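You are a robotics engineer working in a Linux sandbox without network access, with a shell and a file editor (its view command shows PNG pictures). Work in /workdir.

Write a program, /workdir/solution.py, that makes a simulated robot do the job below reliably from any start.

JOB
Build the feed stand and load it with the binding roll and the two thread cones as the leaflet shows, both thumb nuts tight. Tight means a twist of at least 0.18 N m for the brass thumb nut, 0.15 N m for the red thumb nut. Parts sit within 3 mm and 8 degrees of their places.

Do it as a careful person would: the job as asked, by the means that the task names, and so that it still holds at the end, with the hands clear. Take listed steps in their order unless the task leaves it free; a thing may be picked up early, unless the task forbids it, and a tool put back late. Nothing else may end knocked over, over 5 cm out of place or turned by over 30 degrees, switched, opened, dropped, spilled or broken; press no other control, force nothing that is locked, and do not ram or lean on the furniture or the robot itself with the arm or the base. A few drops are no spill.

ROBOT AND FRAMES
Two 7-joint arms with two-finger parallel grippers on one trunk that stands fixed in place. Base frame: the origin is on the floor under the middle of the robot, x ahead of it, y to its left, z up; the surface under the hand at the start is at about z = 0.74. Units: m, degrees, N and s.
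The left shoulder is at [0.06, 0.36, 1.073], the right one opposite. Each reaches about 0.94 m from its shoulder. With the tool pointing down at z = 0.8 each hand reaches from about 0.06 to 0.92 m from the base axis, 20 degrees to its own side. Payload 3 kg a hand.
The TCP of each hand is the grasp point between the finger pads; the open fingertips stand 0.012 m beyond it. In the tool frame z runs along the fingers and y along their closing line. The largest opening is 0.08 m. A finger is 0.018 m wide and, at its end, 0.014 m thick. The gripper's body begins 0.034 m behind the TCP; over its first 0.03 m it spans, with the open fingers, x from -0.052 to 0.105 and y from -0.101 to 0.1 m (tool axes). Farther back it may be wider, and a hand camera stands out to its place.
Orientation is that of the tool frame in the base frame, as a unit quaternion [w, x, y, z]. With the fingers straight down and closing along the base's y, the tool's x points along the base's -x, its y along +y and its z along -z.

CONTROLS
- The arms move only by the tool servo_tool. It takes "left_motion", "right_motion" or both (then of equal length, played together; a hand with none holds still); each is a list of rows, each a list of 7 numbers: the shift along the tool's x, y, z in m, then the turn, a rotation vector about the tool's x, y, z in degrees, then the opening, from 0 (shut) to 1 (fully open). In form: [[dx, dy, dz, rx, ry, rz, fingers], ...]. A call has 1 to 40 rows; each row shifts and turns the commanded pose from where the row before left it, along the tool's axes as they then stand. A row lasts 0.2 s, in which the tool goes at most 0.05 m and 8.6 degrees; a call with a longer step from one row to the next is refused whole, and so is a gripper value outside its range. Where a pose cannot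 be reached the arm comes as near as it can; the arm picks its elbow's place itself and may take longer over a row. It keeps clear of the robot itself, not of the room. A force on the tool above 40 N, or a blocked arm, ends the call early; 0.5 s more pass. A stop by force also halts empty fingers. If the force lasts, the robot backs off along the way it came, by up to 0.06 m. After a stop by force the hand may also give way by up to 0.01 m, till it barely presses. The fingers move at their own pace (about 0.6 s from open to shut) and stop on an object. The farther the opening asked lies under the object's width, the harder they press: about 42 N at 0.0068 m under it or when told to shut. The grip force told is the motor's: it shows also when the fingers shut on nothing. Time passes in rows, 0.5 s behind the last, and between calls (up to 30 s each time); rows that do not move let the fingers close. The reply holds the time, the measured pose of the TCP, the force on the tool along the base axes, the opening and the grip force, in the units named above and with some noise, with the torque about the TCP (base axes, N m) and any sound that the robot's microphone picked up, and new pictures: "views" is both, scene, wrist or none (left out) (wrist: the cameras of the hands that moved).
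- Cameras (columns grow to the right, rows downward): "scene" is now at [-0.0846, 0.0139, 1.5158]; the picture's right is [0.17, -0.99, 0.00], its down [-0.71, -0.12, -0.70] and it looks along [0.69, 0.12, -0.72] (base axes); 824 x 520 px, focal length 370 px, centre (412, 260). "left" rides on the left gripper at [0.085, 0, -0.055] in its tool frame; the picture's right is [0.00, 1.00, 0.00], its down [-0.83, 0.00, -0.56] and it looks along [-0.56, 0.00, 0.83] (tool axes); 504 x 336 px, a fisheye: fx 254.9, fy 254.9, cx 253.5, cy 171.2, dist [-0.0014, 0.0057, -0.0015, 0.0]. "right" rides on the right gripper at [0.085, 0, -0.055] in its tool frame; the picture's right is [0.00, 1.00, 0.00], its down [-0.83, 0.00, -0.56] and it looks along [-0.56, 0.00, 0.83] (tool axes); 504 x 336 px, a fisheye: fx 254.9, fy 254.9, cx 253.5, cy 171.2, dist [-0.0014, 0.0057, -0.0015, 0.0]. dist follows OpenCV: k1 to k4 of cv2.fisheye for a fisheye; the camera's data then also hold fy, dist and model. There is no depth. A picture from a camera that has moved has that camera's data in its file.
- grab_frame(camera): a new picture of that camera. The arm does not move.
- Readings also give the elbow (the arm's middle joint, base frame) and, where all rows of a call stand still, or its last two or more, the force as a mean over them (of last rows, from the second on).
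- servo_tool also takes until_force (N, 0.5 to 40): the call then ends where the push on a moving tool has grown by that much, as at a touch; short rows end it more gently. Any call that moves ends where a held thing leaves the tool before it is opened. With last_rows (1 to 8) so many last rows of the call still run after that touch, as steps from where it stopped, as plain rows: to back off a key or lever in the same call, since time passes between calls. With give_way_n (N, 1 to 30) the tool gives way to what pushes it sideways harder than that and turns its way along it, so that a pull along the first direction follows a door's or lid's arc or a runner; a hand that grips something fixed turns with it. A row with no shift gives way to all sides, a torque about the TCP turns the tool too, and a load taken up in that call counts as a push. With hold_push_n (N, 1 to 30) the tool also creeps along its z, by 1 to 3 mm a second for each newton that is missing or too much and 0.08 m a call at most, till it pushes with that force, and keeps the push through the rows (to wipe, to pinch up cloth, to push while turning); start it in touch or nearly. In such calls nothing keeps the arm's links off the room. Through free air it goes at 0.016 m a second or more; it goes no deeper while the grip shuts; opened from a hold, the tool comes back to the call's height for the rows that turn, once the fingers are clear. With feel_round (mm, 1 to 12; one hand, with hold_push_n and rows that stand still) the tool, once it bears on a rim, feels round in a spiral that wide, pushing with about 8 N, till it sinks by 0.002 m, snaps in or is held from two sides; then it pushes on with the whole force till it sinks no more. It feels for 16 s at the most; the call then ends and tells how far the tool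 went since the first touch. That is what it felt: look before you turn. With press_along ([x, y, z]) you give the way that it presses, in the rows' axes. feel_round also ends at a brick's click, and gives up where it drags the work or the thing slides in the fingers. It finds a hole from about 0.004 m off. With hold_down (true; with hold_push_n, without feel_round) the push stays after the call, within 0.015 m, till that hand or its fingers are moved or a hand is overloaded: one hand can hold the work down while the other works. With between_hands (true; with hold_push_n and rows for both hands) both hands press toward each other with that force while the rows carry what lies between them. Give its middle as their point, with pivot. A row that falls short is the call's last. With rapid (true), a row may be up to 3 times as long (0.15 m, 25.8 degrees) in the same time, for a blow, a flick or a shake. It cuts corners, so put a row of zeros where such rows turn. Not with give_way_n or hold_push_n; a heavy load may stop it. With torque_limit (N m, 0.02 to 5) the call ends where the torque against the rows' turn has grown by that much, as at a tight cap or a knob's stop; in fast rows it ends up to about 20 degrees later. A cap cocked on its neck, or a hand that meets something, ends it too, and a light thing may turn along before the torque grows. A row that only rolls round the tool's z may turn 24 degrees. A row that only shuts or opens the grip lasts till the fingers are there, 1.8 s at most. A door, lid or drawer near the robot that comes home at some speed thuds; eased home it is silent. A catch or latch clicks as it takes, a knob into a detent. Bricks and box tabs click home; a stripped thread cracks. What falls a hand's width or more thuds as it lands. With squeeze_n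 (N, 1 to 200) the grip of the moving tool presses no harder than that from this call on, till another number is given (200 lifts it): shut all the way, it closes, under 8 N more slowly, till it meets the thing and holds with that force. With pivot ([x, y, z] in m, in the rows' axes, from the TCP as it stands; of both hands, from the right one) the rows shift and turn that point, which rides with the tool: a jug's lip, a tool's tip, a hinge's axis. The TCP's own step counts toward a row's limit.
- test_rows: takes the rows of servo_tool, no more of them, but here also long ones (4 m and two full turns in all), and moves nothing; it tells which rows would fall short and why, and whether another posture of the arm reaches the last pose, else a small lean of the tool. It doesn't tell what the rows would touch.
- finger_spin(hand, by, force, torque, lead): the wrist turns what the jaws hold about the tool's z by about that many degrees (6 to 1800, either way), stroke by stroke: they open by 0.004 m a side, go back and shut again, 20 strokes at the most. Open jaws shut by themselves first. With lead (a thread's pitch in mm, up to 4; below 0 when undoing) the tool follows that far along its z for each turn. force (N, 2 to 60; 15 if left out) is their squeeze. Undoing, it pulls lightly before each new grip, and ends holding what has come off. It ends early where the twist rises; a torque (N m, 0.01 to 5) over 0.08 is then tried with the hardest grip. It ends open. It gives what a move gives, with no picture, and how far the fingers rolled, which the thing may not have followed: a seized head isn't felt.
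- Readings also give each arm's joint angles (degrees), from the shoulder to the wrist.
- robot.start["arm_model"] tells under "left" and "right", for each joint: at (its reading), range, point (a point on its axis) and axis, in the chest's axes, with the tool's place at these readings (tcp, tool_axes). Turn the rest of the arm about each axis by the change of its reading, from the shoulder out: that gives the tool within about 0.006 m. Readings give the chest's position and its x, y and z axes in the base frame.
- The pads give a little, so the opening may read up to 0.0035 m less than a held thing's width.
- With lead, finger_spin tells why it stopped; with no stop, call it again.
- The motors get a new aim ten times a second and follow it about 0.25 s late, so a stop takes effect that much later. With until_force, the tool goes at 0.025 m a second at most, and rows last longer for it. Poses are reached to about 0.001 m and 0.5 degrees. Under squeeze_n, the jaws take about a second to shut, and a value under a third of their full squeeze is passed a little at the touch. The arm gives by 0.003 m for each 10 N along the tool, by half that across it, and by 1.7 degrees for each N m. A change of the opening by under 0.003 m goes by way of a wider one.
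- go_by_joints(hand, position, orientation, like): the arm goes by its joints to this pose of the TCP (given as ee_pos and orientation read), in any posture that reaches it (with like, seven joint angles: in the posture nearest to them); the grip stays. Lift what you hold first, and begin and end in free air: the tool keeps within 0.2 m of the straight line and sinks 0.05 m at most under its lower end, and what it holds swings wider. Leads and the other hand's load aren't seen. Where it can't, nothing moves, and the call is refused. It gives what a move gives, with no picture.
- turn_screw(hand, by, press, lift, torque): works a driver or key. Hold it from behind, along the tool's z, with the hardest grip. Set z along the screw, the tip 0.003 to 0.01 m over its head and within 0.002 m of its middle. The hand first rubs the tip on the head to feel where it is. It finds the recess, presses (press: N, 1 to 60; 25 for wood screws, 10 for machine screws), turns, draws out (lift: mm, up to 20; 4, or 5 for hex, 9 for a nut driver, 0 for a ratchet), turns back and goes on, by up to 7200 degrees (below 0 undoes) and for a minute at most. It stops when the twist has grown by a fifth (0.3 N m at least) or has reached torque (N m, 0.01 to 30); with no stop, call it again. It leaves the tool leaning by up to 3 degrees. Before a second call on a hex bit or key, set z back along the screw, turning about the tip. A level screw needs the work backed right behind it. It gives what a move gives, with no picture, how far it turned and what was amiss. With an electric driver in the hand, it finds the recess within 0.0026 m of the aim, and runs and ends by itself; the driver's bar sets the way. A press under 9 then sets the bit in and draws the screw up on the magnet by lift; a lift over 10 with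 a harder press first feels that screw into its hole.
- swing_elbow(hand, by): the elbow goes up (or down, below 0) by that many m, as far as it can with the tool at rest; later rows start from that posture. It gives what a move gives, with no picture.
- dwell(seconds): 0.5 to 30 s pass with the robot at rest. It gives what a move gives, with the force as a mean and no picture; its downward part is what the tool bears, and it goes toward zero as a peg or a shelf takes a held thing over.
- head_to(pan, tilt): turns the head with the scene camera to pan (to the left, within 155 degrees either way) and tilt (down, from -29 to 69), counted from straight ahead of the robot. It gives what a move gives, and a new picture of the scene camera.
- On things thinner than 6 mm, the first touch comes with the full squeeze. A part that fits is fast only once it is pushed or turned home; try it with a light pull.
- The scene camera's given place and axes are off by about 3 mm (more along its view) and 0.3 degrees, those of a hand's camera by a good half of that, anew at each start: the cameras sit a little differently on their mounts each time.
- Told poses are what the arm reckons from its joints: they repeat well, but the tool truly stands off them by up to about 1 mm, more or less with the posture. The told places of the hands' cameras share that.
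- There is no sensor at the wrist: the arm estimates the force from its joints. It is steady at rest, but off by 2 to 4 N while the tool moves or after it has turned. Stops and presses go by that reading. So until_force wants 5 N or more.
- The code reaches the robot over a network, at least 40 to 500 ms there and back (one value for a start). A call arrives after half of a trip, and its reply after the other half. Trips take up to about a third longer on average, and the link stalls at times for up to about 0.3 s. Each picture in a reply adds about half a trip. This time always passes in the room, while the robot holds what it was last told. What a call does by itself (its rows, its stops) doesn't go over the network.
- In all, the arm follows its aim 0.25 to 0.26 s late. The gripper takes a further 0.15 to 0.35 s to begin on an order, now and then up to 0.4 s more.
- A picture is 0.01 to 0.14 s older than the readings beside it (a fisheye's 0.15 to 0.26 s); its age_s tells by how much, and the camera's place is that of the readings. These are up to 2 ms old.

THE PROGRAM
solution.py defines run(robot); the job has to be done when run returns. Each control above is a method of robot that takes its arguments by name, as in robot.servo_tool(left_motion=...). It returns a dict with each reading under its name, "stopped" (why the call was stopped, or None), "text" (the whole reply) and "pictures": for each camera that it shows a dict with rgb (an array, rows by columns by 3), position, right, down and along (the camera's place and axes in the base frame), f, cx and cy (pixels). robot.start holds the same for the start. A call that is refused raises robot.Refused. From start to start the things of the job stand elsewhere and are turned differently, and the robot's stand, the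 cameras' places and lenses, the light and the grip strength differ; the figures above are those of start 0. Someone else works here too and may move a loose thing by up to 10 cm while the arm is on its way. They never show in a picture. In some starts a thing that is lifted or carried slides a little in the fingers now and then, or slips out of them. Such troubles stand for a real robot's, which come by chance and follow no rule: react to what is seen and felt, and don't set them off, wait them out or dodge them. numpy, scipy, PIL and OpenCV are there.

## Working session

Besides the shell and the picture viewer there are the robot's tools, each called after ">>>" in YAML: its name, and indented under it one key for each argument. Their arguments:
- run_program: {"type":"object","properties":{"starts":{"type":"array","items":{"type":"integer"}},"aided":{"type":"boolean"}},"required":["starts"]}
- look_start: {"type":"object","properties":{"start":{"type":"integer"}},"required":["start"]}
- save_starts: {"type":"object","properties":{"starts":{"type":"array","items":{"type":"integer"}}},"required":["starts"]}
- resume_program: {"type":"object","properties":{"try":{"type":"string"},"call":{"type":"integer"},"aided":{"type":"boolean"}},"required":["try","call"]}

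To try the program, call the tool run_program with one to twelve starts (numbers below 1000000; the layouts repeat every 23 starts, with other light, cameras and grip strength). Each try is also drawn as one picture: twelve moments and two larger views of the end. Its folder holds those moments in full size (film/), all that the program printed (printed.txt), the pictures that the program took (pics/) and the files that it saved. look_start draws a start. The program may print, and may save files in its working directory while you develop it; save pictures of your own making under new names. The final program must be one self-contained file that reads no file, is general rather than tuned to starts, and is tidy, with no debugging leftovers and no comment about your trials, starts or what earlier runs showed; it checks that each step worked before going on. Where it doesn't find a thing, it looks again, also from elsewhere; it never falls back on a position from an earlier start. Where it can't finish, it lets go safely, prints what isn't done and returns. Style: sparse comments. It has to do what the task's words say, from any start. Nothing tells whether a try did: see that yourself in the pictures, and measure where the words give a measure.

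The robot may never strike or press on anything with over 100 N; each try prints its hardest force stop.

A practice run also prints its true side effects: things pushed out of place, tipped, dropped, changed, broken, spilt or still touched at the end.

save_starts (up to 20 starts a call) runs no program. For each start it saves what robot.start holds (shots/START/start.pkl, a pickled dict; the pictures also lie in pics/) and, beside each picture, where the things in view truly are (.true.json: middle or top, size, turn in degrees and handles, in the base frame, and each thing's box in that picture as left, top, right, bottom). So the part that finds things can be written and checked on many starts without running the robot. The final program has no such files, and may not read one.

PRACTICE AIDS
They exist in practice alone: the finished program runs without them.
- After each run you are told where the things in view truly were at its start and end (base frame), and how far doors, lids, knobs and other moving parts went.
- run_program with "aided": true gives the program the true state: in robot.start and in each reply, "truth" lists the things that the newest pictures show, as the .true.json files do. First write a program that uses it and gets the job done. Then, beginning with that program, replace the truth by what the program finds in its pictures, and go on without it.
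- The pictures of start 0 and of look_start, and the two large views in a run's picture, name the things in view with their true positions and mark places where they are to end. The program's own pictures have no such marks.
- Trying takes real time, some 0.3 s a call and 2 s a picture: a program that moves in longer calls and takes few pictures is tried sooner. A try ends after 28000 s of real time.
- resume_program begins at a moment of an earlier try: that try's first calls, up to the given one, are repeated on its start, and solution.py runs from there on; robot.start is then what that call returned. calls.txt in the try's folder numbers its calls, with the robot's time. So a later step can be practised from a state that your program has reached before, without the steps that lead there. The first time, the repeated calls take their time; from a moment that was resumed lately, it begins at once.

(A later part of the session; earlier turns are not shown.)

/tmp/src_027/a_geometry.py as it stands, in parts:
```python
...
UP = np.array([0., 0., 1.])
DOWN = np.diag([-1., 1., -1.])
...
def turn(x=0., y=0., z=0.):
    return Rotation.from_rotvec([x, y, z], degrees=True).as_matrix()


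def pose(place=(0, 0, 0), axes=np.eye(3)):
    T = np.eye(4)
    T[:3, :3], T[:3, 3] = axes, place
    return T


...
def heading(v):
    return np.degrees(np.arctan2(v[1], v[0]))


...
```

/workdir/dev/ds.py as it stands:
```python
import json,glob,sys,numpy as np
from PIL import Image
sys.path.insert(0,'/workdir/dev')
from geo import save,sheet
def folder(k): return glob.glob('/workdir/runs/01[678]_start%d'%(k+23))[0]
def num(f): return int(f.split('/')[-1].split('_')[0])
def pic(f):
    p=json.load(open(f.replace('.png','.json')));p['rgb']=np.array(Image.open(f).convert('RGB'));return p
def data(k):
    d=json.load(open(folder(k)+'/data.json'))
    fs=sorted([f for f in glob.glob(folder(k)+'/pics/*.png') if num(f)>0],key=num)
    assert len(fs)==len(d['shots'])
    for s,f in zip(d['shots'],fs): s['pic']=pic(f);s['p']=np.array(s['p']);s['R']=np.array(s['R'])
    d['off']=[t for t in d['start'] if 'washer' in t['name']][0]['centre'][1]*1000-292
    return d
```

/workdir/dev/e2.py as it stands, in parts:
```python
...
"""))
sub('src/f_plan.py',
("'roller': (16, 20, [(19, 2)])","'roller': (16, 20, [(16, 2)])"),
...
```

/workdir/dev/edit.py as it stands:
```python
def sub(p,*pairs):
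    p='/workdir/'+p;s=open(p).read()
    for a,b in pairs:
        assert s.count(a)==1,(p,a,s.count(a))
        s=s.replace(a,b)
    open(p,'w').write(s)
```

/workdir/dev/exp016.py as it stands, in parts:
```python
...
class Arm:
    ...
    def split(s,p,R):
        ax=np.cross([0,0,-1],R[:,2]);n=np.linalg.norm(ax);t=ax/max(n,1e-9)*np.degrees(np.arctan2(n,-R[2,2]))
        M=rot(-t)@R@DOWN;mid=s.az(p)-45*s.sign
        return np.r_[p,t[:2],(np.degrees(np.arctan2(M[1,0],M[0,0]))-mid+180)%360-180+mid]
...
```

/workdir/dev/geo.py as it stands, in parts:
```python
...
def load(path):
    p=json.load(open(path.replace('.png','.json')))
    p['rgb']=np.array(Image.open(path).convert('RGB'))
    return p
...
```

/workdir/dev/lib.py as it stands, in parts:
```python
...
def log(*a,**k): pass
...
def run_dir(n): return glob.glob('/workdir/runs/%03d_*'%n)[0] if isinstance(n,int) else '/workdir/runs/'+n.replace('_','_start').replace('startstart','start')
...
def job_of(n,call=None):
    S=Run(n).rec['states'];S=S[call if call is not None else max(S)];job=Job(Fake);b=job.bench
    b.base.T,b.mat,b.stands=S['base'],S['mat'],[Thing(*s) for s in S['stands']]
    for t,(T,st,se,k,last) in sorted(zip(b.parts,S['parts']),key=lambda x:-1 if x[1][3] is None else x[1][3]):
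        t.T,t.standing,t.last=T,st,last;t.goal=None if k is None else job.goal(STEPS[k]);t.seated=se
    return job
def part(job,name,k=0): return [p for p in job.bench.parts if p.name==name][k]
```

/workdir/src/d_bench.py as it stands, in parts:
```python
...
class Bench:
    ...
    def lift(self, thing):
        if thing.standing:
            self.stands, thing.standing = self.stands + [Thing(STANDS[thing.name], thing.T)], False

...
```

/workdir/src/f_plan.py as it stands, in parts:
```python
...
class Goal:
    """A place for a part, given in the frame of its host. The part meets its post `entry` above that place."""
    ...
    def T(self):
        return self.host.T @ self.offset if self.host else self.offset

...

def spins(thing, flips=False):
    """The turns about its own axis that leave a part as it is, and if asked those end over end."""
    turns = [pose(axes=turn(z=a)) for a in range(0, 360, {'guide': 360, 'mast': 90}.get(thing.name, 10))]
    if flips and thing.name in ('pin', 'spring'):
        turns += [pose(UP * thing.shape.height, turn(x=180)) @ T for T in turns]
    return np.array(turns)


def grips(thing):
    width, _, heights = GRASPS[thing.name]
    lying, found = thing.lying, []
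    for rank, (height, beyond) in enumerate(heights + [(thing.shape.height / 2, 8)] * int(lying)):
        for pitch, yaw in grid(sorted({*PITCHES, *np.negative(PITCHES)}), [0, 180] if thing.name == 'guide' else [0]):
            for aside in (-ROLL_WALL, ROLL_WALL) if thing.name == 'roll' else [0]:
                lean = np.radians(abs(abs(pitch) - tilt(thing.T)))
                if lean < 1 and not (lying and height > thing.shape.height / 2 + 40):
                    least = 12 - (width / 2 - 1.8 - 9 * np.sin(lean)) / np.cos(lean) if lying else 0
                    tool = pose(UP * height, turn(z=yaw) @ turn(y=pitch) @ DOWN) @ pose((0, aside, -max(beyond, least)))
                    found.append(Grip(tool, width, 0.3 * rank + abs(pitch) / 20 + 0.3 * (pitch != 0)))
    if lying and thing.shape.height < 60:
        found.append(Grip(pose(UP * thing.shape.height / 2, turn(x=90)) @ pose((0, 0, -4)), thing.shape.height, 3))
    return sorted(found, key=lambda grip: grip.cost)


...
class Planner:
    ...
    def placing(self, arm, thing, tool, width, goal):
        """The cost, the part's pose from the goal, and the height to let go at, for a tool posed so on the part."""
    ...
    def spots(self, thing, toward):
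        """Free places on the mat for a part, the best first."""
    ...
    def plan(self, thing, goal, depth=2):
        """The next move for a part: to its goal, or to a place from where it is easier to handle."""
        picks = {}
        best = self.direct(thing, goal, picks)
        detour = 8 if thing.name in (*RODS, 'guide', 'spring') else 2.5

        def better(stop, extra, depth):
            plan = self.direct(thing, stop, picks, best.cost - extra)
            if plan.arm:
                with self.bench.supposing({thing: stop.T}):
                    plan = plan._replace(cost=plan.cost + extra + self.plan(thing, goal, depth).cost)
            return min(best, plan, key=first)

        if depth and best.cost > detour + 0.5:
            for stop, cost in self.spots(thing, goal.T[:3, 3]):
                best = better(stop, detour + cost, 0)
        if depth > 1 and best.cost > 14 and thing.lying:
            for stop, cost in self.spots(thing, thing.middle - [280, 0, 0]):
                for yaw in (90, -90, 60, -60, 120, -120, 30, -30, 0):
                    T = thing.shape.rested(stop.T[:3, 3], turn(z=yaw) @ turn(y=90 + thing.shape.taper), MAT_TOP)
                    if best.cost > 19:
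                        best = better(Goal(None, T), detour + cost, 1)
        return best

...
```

```bash
cd /workdir/dev && cat > t78.py <<'EOF'
from lib import *
import pickle
np.set_printoptions(precision=1,suppress=True,linewidth=200)
S=pickle.load(open('/workdir/shots/0/start.pkl','rb')) if os.path.exists('/workdir/shots/0/start.pkl') else None
if S: print([j['range'] for j in S['arm_model']['left']['joints']] if isinstance(S['arm_model']['left'],dict) and 'joints' in S['arm_model']['left'] else S['arm_model']['left'])
n='027_47';call=[int(l.split()[0]) for l in open(run_dir(n)+'/log.txt') if 'PLAN mast' in l][0]
job=job_of(n,call);b=job.bench;t=part(job,'mast');b.lift(t);P=job.planner;t.T=None
for place in ((575,60),(575,-60),(575,-280),(600,-350),(660,-300),(700,-350),(820,0),(850,-200),(780,-280)):
    goal=Goal(None,pose((*place,752)));out=[]
    for h in (90,115,140):
        row=[]
        for pitch in (53,62,70,77,90):
            best=(np.inf,None)
            for sgn in (1,-1):
                tool=pose(UP*h,turn(y=sgn*pitch)@DOWN)@pose((0,0,-8))
                for A in job.arms:
                    for yaw in range(0,90,15):
                        g=Goal(None,pose((*place,752),turn(z=yaw)))
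                        c,sp,_=P.placing(A,t,tool,12,g)
                        if c<best[0]: best=(c,'%s%+d/%d'%(A.side[0],sgn,heading((g.T@sp@tool)[:3,2])))
            row.append('%.1f %s'%best if best[1] else '-')
        out.append('%d: '%h+', '.join(row))
    print(place,' | '.join(out))
EOF
OMP_NUM_THREADS=1 python t78.py 2>&1 | cut -c1-400 | head -30
```

```text
{'at': [6.66, -6.81, 6.59, 125.38, 0.89, 61.4, 12.8], 'range': [[-164.0, 164.0], [-99.0, 99.0], [-164.0, 164.0], [6.0, 174.0], [-164.0, 164.0], [-33.0, 179.0], [-209.0, 119.0]], 'point': [[0.06, 0.36, 0.0], [0.06, 0.36, 0.0], [0.0228, 0.3643, 0.3138], [0.1025, 0.3455, 0.3235], [0.4695, 0.2609, 0.212], [0.4695, 0.2609, 0.212], [0.5553, 0.2414, 0.105]], 'axis': [[0.0, 0.0, -1.0], [0.116, 0.9932, 0.0
(575, 60) 90: 0.8 l+1/74, 1.5 r+1/-75, -, -, - | 115: 0.6 l+1/-165, 0.9 l+1/89, -, -, - | 140: 0.6 l+1/104, 0.9 l+1/89, 1.6 l+1/104, -, -
(575, -60) 90: 0.8 l+1/74, 1.5 l+1/74, -, -, - | 115: 0.7 r+1/-90, 0.9 r+1/-90, -, -, - | 140: 0.6 r+1/-105, 0.9 r+1/-90, 1.6 r+1/-105, -, -
(575, -280) 90: 0.0 r+1/180, 0.0 r+1/180, 0.5 r+1/165, 1.0 r+1/149, - | 115: 0.0 r+1/180, 0.0 r+1/180, 0.5 r+1/165, 1.0 r-1/149, - | 140: 0.0 r+1/180, 0.0 r+1/180, 0.5 r+1/180, 1.0 r+1/180, -
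(600, -350) 90: 0.0 r+1/180, 0.3 r+1/165, 0.8 r+1/149, 1.0 r-1/135, - | 115: 0.0 r+1/180, 0.3 r+1/-165, 0.8 r+1/149, 1.4 r+1/-150, - | 140: 0.0 r+1/180, 0.4 r+1/-165, 0.9 r+1/149, 1.4 r-1/149, -
(660, -300) 90: 0.6 r-1/135, 0.9 r-1/135, 1.6 r-1/135, -, - | 115: 0.6 r-1/135, 0.9 r-1/135, 1.5 r-1/135, -, - | 140: 0.6 r-1/135, 0.9 r+1/-120, -, -, -
(700, -350) 90: 0.7 r+1/-120, 1.2 r-1/119, -, -, - | 115: 0.7 r+1/-120, 1.2 r-1/119, -, -, - | 140: 0.7 r+1/-120, 1.2 r-1/119, -, -, -
(820, 0) 90: 0.9 r-1/75, -, -, -, - | 115: 0.9 r-1/75, -, -, -, - | 140: 0.9 r-1/75, -, -, -, -
(850, -200) 90: 1.0 r-1/75, -, -, -, - | 115: 1.0 r-1/75, -, -, -, - | 140: 0.9 r-1/75, -, -, -, -
(780, -280) 90: 0.9 r-1/89, -, -, -, - | 115: 0.9 r-1/89, -, -, -, - | 140: 0.9 r-1/89, -, -, -, -
```

```bash
cd /workdir/dev && python - <<'EOF'
from edit import sub
sub('src/f_plan.py',
("""def spins(thing, flips=False):
    \"\"\"The turns about its own axis that leave a part as it is, and if asked those end over end.\"\"\"
    turns = [pose(axes=turn(z=a)) for a in range(0, 360, {'guide': 360, 'mast': 90}.get(thing.name, 10))]
    if flips and thing.name in ('pin', 'spring'):
""","""def spins(thing, lying=False):
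    \"\"\"The turns that leave a part as it is, or that the fingers undo if it lies.\"\"\"
    step = {'guide': 360, 'mast': 10 if lying else 90}.get(thing.name, 10)
    turns = [pose(axes=turn(z=a)) for a in range(0, 360, step)]
    if lying and thing.name in ('pin', 'spring'):
"""),
("""    for rank, (height, beyond) in enumerate(heights + [(thing.shape.height / 2, 8)] * int(lying)):
""","""    if lying:
        shares = (0.5, 0.62, 0.75, 0.36, 0.22) if thing.name == 'mast' else (0.5,)
        heights = heights * (thing.name != 'mast') + [(share * thing.shape.height, 8) for share in shares]
    for rank, (height, beyond) in enumerate(heights):
"""),
("""                if lean < 1 and not (lying and height > thing.shape.height / 2 + 40):
""","""                if lean < (0.55 if thing.name == 'mast' and lying else 1):
"""),
("""            for stop, cost in self.spots(thing, goal.T[:3, 3]):
                best = better(stop, detour + cost, 0)
        if depth > 1 and best.cost > 14 and thing.lying:
""","""            for toward in [goal.T] + [arm.rest for arm in self.arms if thing.lying]:
                for stop, cost in self.spots(thing, toward[:3, 3]):
                    best = better(stop, detour + cost, 0)
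        if depth > 1 and best.cost > detour + 11 and thing.lying:
"""),
("""                    if best.cost > 19:
""","""                    if best.cost > 2 * detour + 14:
"""))
EOF
(OMP_NUM_THREADS=1 timeout 550 python t77.py 027_47 mast 14 2>&1 | head -20 > /tmp/a.out) & OMP_NUM_THREADS=1 timeout 550 python t77.py 027_62 mast 14 1 2>&1 | head -20; wait; cat /tmp/a.out
```

```text
8s [ 790. -127.  758.] h94 | mast:r c28.0 p77 at92 lean13 >[ 575. -310.] t89 | mast:r c13.7 p61 at95 lean27 >[ 595. -289.] t0 | mast:r c1.0 p0 at158 lean0
3s [ 734. -212.  758.] h-57 | mast:r c14.0 p61 at141 lean27 >[ 595. -289.] t0 | mast:r c1.0 p0 at158 lean0
2s [ 865. -172.  758.] h94 | **NONE**
8s [ 799. -125.  758.] h87 | mast:r c28.5 p70 at43 lean19 >[ 575. -310.] t89 | mast:r c13.7 p61 at95 lean27 >[ 595. -289.] t0 | mast:r c1.0 p0 at158 lean0
5s [ 769. -228.  758.] h-179 | mast:r c28.9 p77 at67 lean13 >[ 575. -320.] t89 | mast:r c13.7 p61 at95 lean27 >[ 595. -289.] t0 | mast:r c1.0 p0 at158 lean0
5s [ 797. -231.  758.] h53 | mast:r c27.9 p77 at92 lean13 >[ 575. -320.] t89 | mast:r c13.7 p61 at95 lean27 >[ 595. -289.] t0 | mast:r c1.0 p0 at158 lean0
5s [ 804. -226.  758.] h102 | mast:r c26.9 p61 at70 lean27 >[ 575. -320.] t89 | mast:r c13.7 p61 at95 lean27 >[ 595. -289.] t0 | mast:r c1.0 p0 at158 lean0
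2s [ 713. -157.  758.] h160 | mast:l c14.6 p70 at93 lean20 >[585. 411.] t0 | mast:l c0.1 p0 at158 lean0
1s [ 814. -152.  758.] h-96 | mast:r c13.4 p61 at95 lean27 >[ 595. -289.] t0 | mast:r c1.0 p0 at158 lean0
1s [ 783. -293.  758.] h-139 | mast:r c14.4 p61 at141 lean33 >[ 595. -289.] t0 | mast:r c1.0 p0 at158 lean0
3s [674.  54. 770.] h-141 | **NONE**
17s [ 835. -142.  758.] h-26 | mast:r c29.4 p110 at108 lean19 >[655. -39.] t89 | mast:r c14.3 p61 at95 lean27 >[ 595. -289.] t0 | mast:r c1.0 p0 at158 lean0
6s [ 865. -315.  758.] h8 | mast:r c29.1 p89 at39 lean9 >[ 585. -380.] t89 | mast:r c13.9 p61 at95 lean27 >[ 595. -289.] t0 | mast:r c1.0 p0 at158 lean0
5s [ 813. -255.  758.] h-91 | mast:r c27.7 p61 at70 lean27 >[ 575. -350.] t89 | mast:r c13.8 p61 at95 lean27 >[ 595. -289.] t0 | mast:r c1.0 p0 at158 lean0
20s [ 855. -262.  758.] h-63 | mast:r c30.0 p110 at108 lean20 >[ 645. -170.] t89 | mast:r c13.7 p61 at95 lean27 >[ 585. -340.] t0 | mast:r c0.4 p0 at158 lean0
1s [846. -76. 758.] h93 | **NONE**
2s [ 758. -136.  758.] h-148 | mast:r c17.7 p70 at43 lean20 >[ 585. -340.] t0 | mast:r c0.4 p0 at158 lean0
61s [ 847. -239.  758.] h-50 | mast:r c29.9 p110 at131 lean19 >[ 610. -102.] t89 | mast:r c12.9 p61 at95 lean27 >[ 585. -340.] t0 | mast:r c0.4 p0 at158 lean0
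19s [ 752. -104.  770.] h60 | mast:r c29.7 p117 at59 lean33 >[ 645. -341.] t89 | mast:r c13.3 p61 at95 lean27 >[ 585. -340.] t0 | mast:r c0.4 p0 at158 lean0
3s [ 795. -112.  758.] h-143 | mast:r c28.9 p77 at67 lean13 >[655. -90.] t89 | mast:r c13.7 p61 at95 lean27 >[ 585. -340.] t0 | mast:r c0.4 p0 at158 lean0
1s [ 781. -150.  758.] h-177 | mast:r c16.3 p70 at68 lean19 >[ 585. -340.] t0 | mast:r c0.4 p0 at158 lean0
1s [ 716. -242.  758.] h-71 | mast:r c14.4 p61 at141 lean28 >[ 585. -340.] t0 | mast:r c0.4 p0 at158 lean0
1s [ 863. -192.  758.] h-73 | **NONE**
7s [764. -76. 770.] h152 | mast:r c29.2 p77 at67 lean13 >[497. -46.] t89 | mast:r c15.5 p70 at43 lean27 >[ 585. -340.] t0 | mast:r c0.4 p0 at158 lean0
1s [ 784. -333.  758.] h-31 | mast:r c15.4 p70 at93 lean19 >[ 585. -340.] t0 | mast:r c0.4 p0 at158 lean0
1s [ 624. -191.  758.] h171 | mast:l c15.9 p70 at68 lean20 >[585. 440.] t0 | mast:l c0.6 p0 at158 lean0
3s [ 829. -221.  758.] h-23 | mast:r c29.9 p77 at41 lean13 >[ 575. -361.] t89 | mast:r c13.5 p61 at95 lean27 >[ 585. -340.] t0 | mast:r c0.4 p0 at158 lean0
1s [ 865. -172.  758.] h-67 | **NONE**
```

```bash
cd /workdir; ls; wc -l src/*
```

```text
build.py
dev
pics
runs
shots
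solution.py
src
start0
   90 src/a_geometry.py
  237 src/b_shapes.py
  243 src/c_vision.py
  295 src/d_bench.py
  166 src/e_arm.py
  272 src/f_plan.py
  186 src/g_eyes.py
  278 src/h_job.py
 1767 total
```

```bash
cd /workdir; cat src/h_job.py
```

```text
# ---------------------------------------------------------------- the job

# Each step: the part, its post, the height of its foot over the base's foot, and the height at which it meets the post.
Step = namedtuple('Step', 'name post foot entry')
STEPS = [Step(*step) for step in [
    ('roller', ROLLER_PIN, 12, 47), ('washer', SPINDLE, 12, 86), ('white flange', SPINDLE, 16, 86),
    ('roll', SPINDLE, 31, 86), ('yellow flange', SPINDLE, 44, 86), ('spring', SPINDLE, 61, 86),
    ('brass nut', SPINDLE, 76.9, 85),
    *[(name, socket, *heights) for name, *heights in (('pin', 12, 29.6), ('plate', 30, 96), ('pad', 33, 96), ('holder', 41, 96))
      for socket in SOCKETS],
    ('black cone', SOCKETS[0], 41, 96), ('red cone', SOCKETS[1], 41, 96),
    ('mast', MAST_SOCKET, 12, 42), ('guide', MAST_SOCKET, 162, 180), ('red nut', MAST_SOCKET, 184.2, 192)]]
THREADS = {'brass nut': (1.25, 0.18), 'red nut': (1.0, 0.15)}  # pitch, and the least twist in N m
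TRIES = 10


class Job:
    def __init__(self, robot):
        self.bench, self.arms = Bench(), [Arm(robot, side) for side in ('left', 'right')]
        self.planner = Planner(self.bench, self.arms)
        self.eyes = Eyes(self.bench, self.arms, self.planner)

    def pick(self, plan):
        """Takes a part as planned, unless it turns out to lie otherwise."""
        arm, thing, eyes = plan.arm, plan.thing, self.eyes
        on_part, out = inverse(thing.T) @ plan.tool, way_out(thing.T)
        arm.opening, views = plan.grip.width + FINGER_ROOM, []
        for lookout in (self.planner.lookout(arm, plan.tool, out), None):
            views.append(eyes.travel(arm, shifted(thing.T @ on_part, 28 * out) if lookout is None else lookout, look=True))
            if not eyes.inspect(thing, views):
                thing.lose()
            if eyes.watch(views[-1]) or thing.T is None:
                return False
            change = inverse(plan.tool) @ thing.T @ on_part
            if np.linalg.norm(change[:3, 3]) > 5 or tilt(change) > 6:
                return False
        tool = thing.T @ on_part
        arm.move(shifted(tool, 20 * out))
        if arm.feel(tool, 4, 10) > 2.5 and arm.feel(tool, 2, 10) > 2.5:
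            arm.bumps.append(arm.tool)
            raise Trouble(f'the fingers met something at the {thing.name}')
        arm.fingers(0, squeeze_n=GRASPS[thing.name][1])
        log('grip', arm, plan)
        if abs(arm.width - plan.grip.width) > 6.5:
            raise Trouble(f'the fingers missed the {thing.name}')
        rise = max(45, thing.goal.entry - thing.goal.height(thing) + 25 if thing.goal else 0)
        self.bench.lift(thing)
        arm.held, arm.grip_width, thing.goal = thing, max(plan.grip.width, arm.width), None
        arm.hold = shifted(inverse(plan.grip.tool), (inverse(arm.tool) @ tool)[:3, 3] * [1, 0, 1])
        arm.move(shifted(arm.tool, rise * out), step=12)
        return True

    def lower(self, arm, goal):
        """Brings the held part onto its goal, down to where it can be let go."""
        thing, misses = arm.held, 0
        for _ in range(7):
            cost, spin, release = self.planner.placing(arm, thing, inverse(arm.hold), arm.grip_width, goal)
            if cost == np.inf or misses > 2:
                break

            def at(height, nudge=0):
                aside = turn(z=nudge) @ [0.7 * (misses + 1) * bool(nudge), 0, 0]
                return shifted(goal.T @ spin @ inverse(arm.hold), aside + height * way_out(goal.T))

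            view = self.eyes.travel(arm, at(goal.entry + HOVER + 35 * (thing.name == 'mast')), look=True)
            moved = self.eyes.inspect_hold(arm, view)
            if goal.host:
                self.eyes.inspect_host(goal, [view])
            if moved > 3:
                continue
            for nudge in ([0], [0, 90, 180, 270, 360], [45, 135, 225, 315])[misses]:
                arm.move(at(goal.entry + 6, nudge))
                log('aim', arm, goal)
                if goal.kind in ('mat', 'thread'):
                    left = arm.feel(at(goal.entry - 2, nudge), 1.2, 6)
                    log('touch', arm, left)
                    if left < 4.5 or goal.kind == 'mat':
                        return spin
                    continue
                left = arm.feel(at(goal.entry - 6, nudge), 1.2, 7)
                log('entry', arm, left)
                if left < 2:
                    arm.feel(at(release + 4), 5, 9)
                    left = arm.feel(at(release - (release == 0)), 1.5, 8)
                    log('down', arm, left)
                    return spin
            misses += 1
        raise Trouble(f'the {thing.name} would not go to its place')

    def let_go(self, arm):
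        arm.held = None
        arm.fingers(arm.grip_width + FINGER_ROOM)

    def put(self, arm, goal):
        thing = arm.held
        spin = self.lower(arm, goal)
        if goal.kind == 'thread':
            return self.screw(arm, goal)
        self.let_go(arm)
        clear = max(goal.T[2, 3] + goal.entry + 25 - thing.T[2, 3], 0) + 20
        thing.T = goal.T @ spin
        try:
            arm.move(raised(arm.tool, 20), step=10)
            view = arm.move(raised(arm.tool, clear), look=True)
            if goal.kind == 'hub':
                view = self.centre_roll(arm, goal, spin[:3, 3])
            if not (self.eyes.on_post(thing, goal, [view], 0) and thing.seated if goal.host else self.eyes.inspect(thing, [view])):
                raise Trouble(f'the {thing.name} does not sit in its place')
        except Trouble:
            thing.lose()
            raise

    def centre_roll(self, arm, goal, aside):
        """Pushes the roll with two fingers till it drops over the hub."""
        arm.opening = 60
        self.eyes.travel(arm, raised(goal.T @ pusher(aside, 72), 60))
        arm.move(goal.T @ pusher(aside, 72), step=15)
        arm.feel(goal.T @ pusher(aside, 52), 3, 9)
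        left = arm.feel(goal.T @ pusher(aside, 45), 1.2, 8)
        log('push', arm, left)
        return arm.move(goal.T @ pusher(aside, 54), raised(goal.T @ pusher(aside, 54), 85), step=25, look=True)

    def stroke(self, arm, start, squeeze, by, rate, pitch=0., stages=1):
        """Grips, turns clockwise, lets go and winds back. The fingers slip once the nut holds. Tells the most twist felt."""
        arm.move(start)
        arm.fingers(0, squeeze_n=squeeze)
        gripped, moments = arm.width > arm.grip_width - 6, []
        for _ in range(stages):
            arm.roll(by / stages, rate, pitch, 3 * (stages > 1))
            moments.append(arm.moment[2])
        log('stroke', arm, squeeze)
        self.let_go(arm)
        twist = np.ptp(moments + [arm.moment[2]])
        log('twist', _r(np.subtract(moments, arm.moment[2]), 2), arm.moment) if stages > 1 else None
        arm.roll(arm.coordinates(arm.tool)[5] - arm.coordinates(start)[5], 20)
        if not gripped:
            raise Trouble('the nut has left its post')
        return twist

    def screw(self, arm, goal):
        """Runs the nut down with a light grip till it sinks no more, then tightens it with a firm one."""
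        nut, axes, reach = arm.held, arm.tool[:3, :3], arm.hold[2, 3]
        (pitch, tight), height, arm.held = THREADS[nut.name], min(goal.height(nut), goal.entry), None

        def at(height):
            return pose(goal.T[:3, 3] + goal.T[:3, 2] * (max(height, 0) + reach), axes)

        def measure(above):
            view = arm.move(at(height + above), look=True)
            self.eyes.inspect_host(goal, [view])
            if not self.eyes.on_post(nut, goal, [view], goal.entry + 3):
                raise Trouble(f'the {nut.name} is not on its post')
            return goal.height(nut)

        try:
            for _ in range(7):
                count = 3 if height > 3.5 else 2
                for level in height - np.arange(count) * pitch * 2 / 3:
                    self.stroke(arm, at(level), 11, 240, 20 if count == 3 else 12, pitch)
                before, height = height, measure(25)
                if before - height < 0.5 * pitch and height < 3.5:
                    break
            else:
                raise Trouble(f'the {nut.name} does not go down')
            twists = []
            while len(twists) < 2 or max(twists) < tight:
                if len(twists) > 3:
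                    raise Trouble(f'the {nut.name} does not get tight')
                twists.append(self.stroke(arm, at(height), 30, 75, 5, stages=5))
            measure(25)
            arm.move(at(height + 45))
        except Trouble:
            nut.lose()
            raise
        nut.seated = True

    def screw_on(self, nut, goal):
        """Goes on with a nut that is already on its thread."""
        grip = grips(nut)[0]
        _, spin, arm = min(((*self.planner.placing(arm, nut, grip.tool, grip.width, goal)[:2], arm) for arm in self.arms), key=first)
        if spin is None:
            raise Trouble(f'the {nut.name} is out of reach')
        arm.opening, arm.grip_width, arm.hold = grip.width + FINGER_ROOM, grip.width, inverse(grip.tool)
        self.eyes.inspect_host(goal, [self.eyes.travel(arm, raised(goal.T @ spin @ grip.tool, goal.height(nut) + 25), look=True)])
        arm.held = nut
        self.screw(arm, goal)

    def set_down(self, arm):
        """Puts the held part on a free place of the mat, upright if that can be done."""
        thing = arm.held
        arm.follow(arm.line(arm.tool, raised(arm.tool, 40), 15))
        for spot, _ in self.planner.spots(thing, arm.tool[:3, 3]):
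            with suppress(Trouble):
                self.put(arm, spot)
            if not arm.held:
                return
        for spot, _ in self.planner.spots(thing, arm.tool[:3, 3]):
            with suppress(Trouble):
                end = thing.shape.rested(spot.T[:3, 3], thing.T[:3, :3], MAT_TOP) @ inverse(arm.hold)
                self.eyes.travel(arm, raised(end, 30))
                arm.feel(raised(end, -10), 2, 6)
                thing.lose()
                return self.let_go(arm)

    def recover(self):
        """Frees the hands after a step has gone wrong."""
        for arm in self.arms:
            if arm.held:
                self.set_down(arm)
            if not arm.held and apart(arm.tool[:3, 3], arm.rest[:3, 3]) > 20:
                arm.fingers(min(max(arm.opening, arm.width + FINGER_ROOM), 80))
                arm.follow(arm.line(arm.tool, raised(arm.tool, max(30, 900 - arm.tool[2, 3])), 15))

    def undone(self):
        done = [part.goal.step for part in self.bench.parts if part.seated]
        return [step for step in STEPS if step not in done]

    def goal(self, step):
        kind = 'hub' if step.name == 'roll' else 'thread' if step.name in THREADS else 'post'
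        for part in self.bench.parts:
            if part.seated and part.name in RODS and part.goal.step.post == step.post:
                return Goal(part, pose(UP * (step.foot - part.goal.step.foot)), step.entry - step.foot, kind, step)
        return Goal(self.bench.base, pose((*step.post, step.foot)), step.entry - step.foot, kind, step)

    def missing(self, step):
        return [part for part in self.bench.parts if part.T is None and (part.name == step.name or part.last is not None)]

    def advance(self, step):
        """Makes the next move toward a step of the leaflet."""
        goal, parts = self.goal(step), self.bench.parts
        for part in self.missing(step):
            taken = any(other.goal and other.goal.step == step for other in parts)
            self.eyes.seek(part, goal if part.name == step.name and not taken else None)
        if self.missing(step) or step not in self.undone():
            return
        things = [part for part in parts if part.name == step.name and not part.seated]
        things = [part for part in things if part.goal] or things
        if goal.kind == 'thread' and things[0].goal:
            return self.screw_on(things[0], goal)
        plan = self.planner.next_move(things, goal)
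        log('plan', step.name, plan, goal)
        if not plan.arm:
            things[0].lose()
            raise Trouble(f'there is no way to take the {step.name}')
        try:
            if self.pick(plan):
                self.put(plan.arm, plan.goal)
        except Trouble:
            if not plan.arm.held:
                plan.thing.lose()
            raise

    def build(self):
        tries = dict.fromkeys(STEPS, 0)
        try:
            self.eyes.survey()
            while steps := self.undone():
                tries[steps[0]] += 1
                if tries[steps[0]] > TRIES or any(arm.held for arm in self.arms):
                    raise Trouble(f'the {steps[0].name} could not be fitted')
                try:
                    self.advance(steps[0])
                except Trouble as trouble:
                    print(f'Trying again: {trouble}.')
                    log('trouble', self)
                    with suppress(Trouble):
                        self.recover()
            print('The feed stand is built and loaded, and both thumb nuts are tight.')
        except Trouble as trouble:
            print(f'Stopped: {trouble}. Not fitted: {", ".join(step.name for step in self.undone())}.')
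        for arm in self.arms:
            with suppress(Trouble):
                arm.move(raised(arm.tool, max(0, 1020 - arm.tool[2, 3])), arm.rest)


def run(robot):
    Job(robot).build()
```

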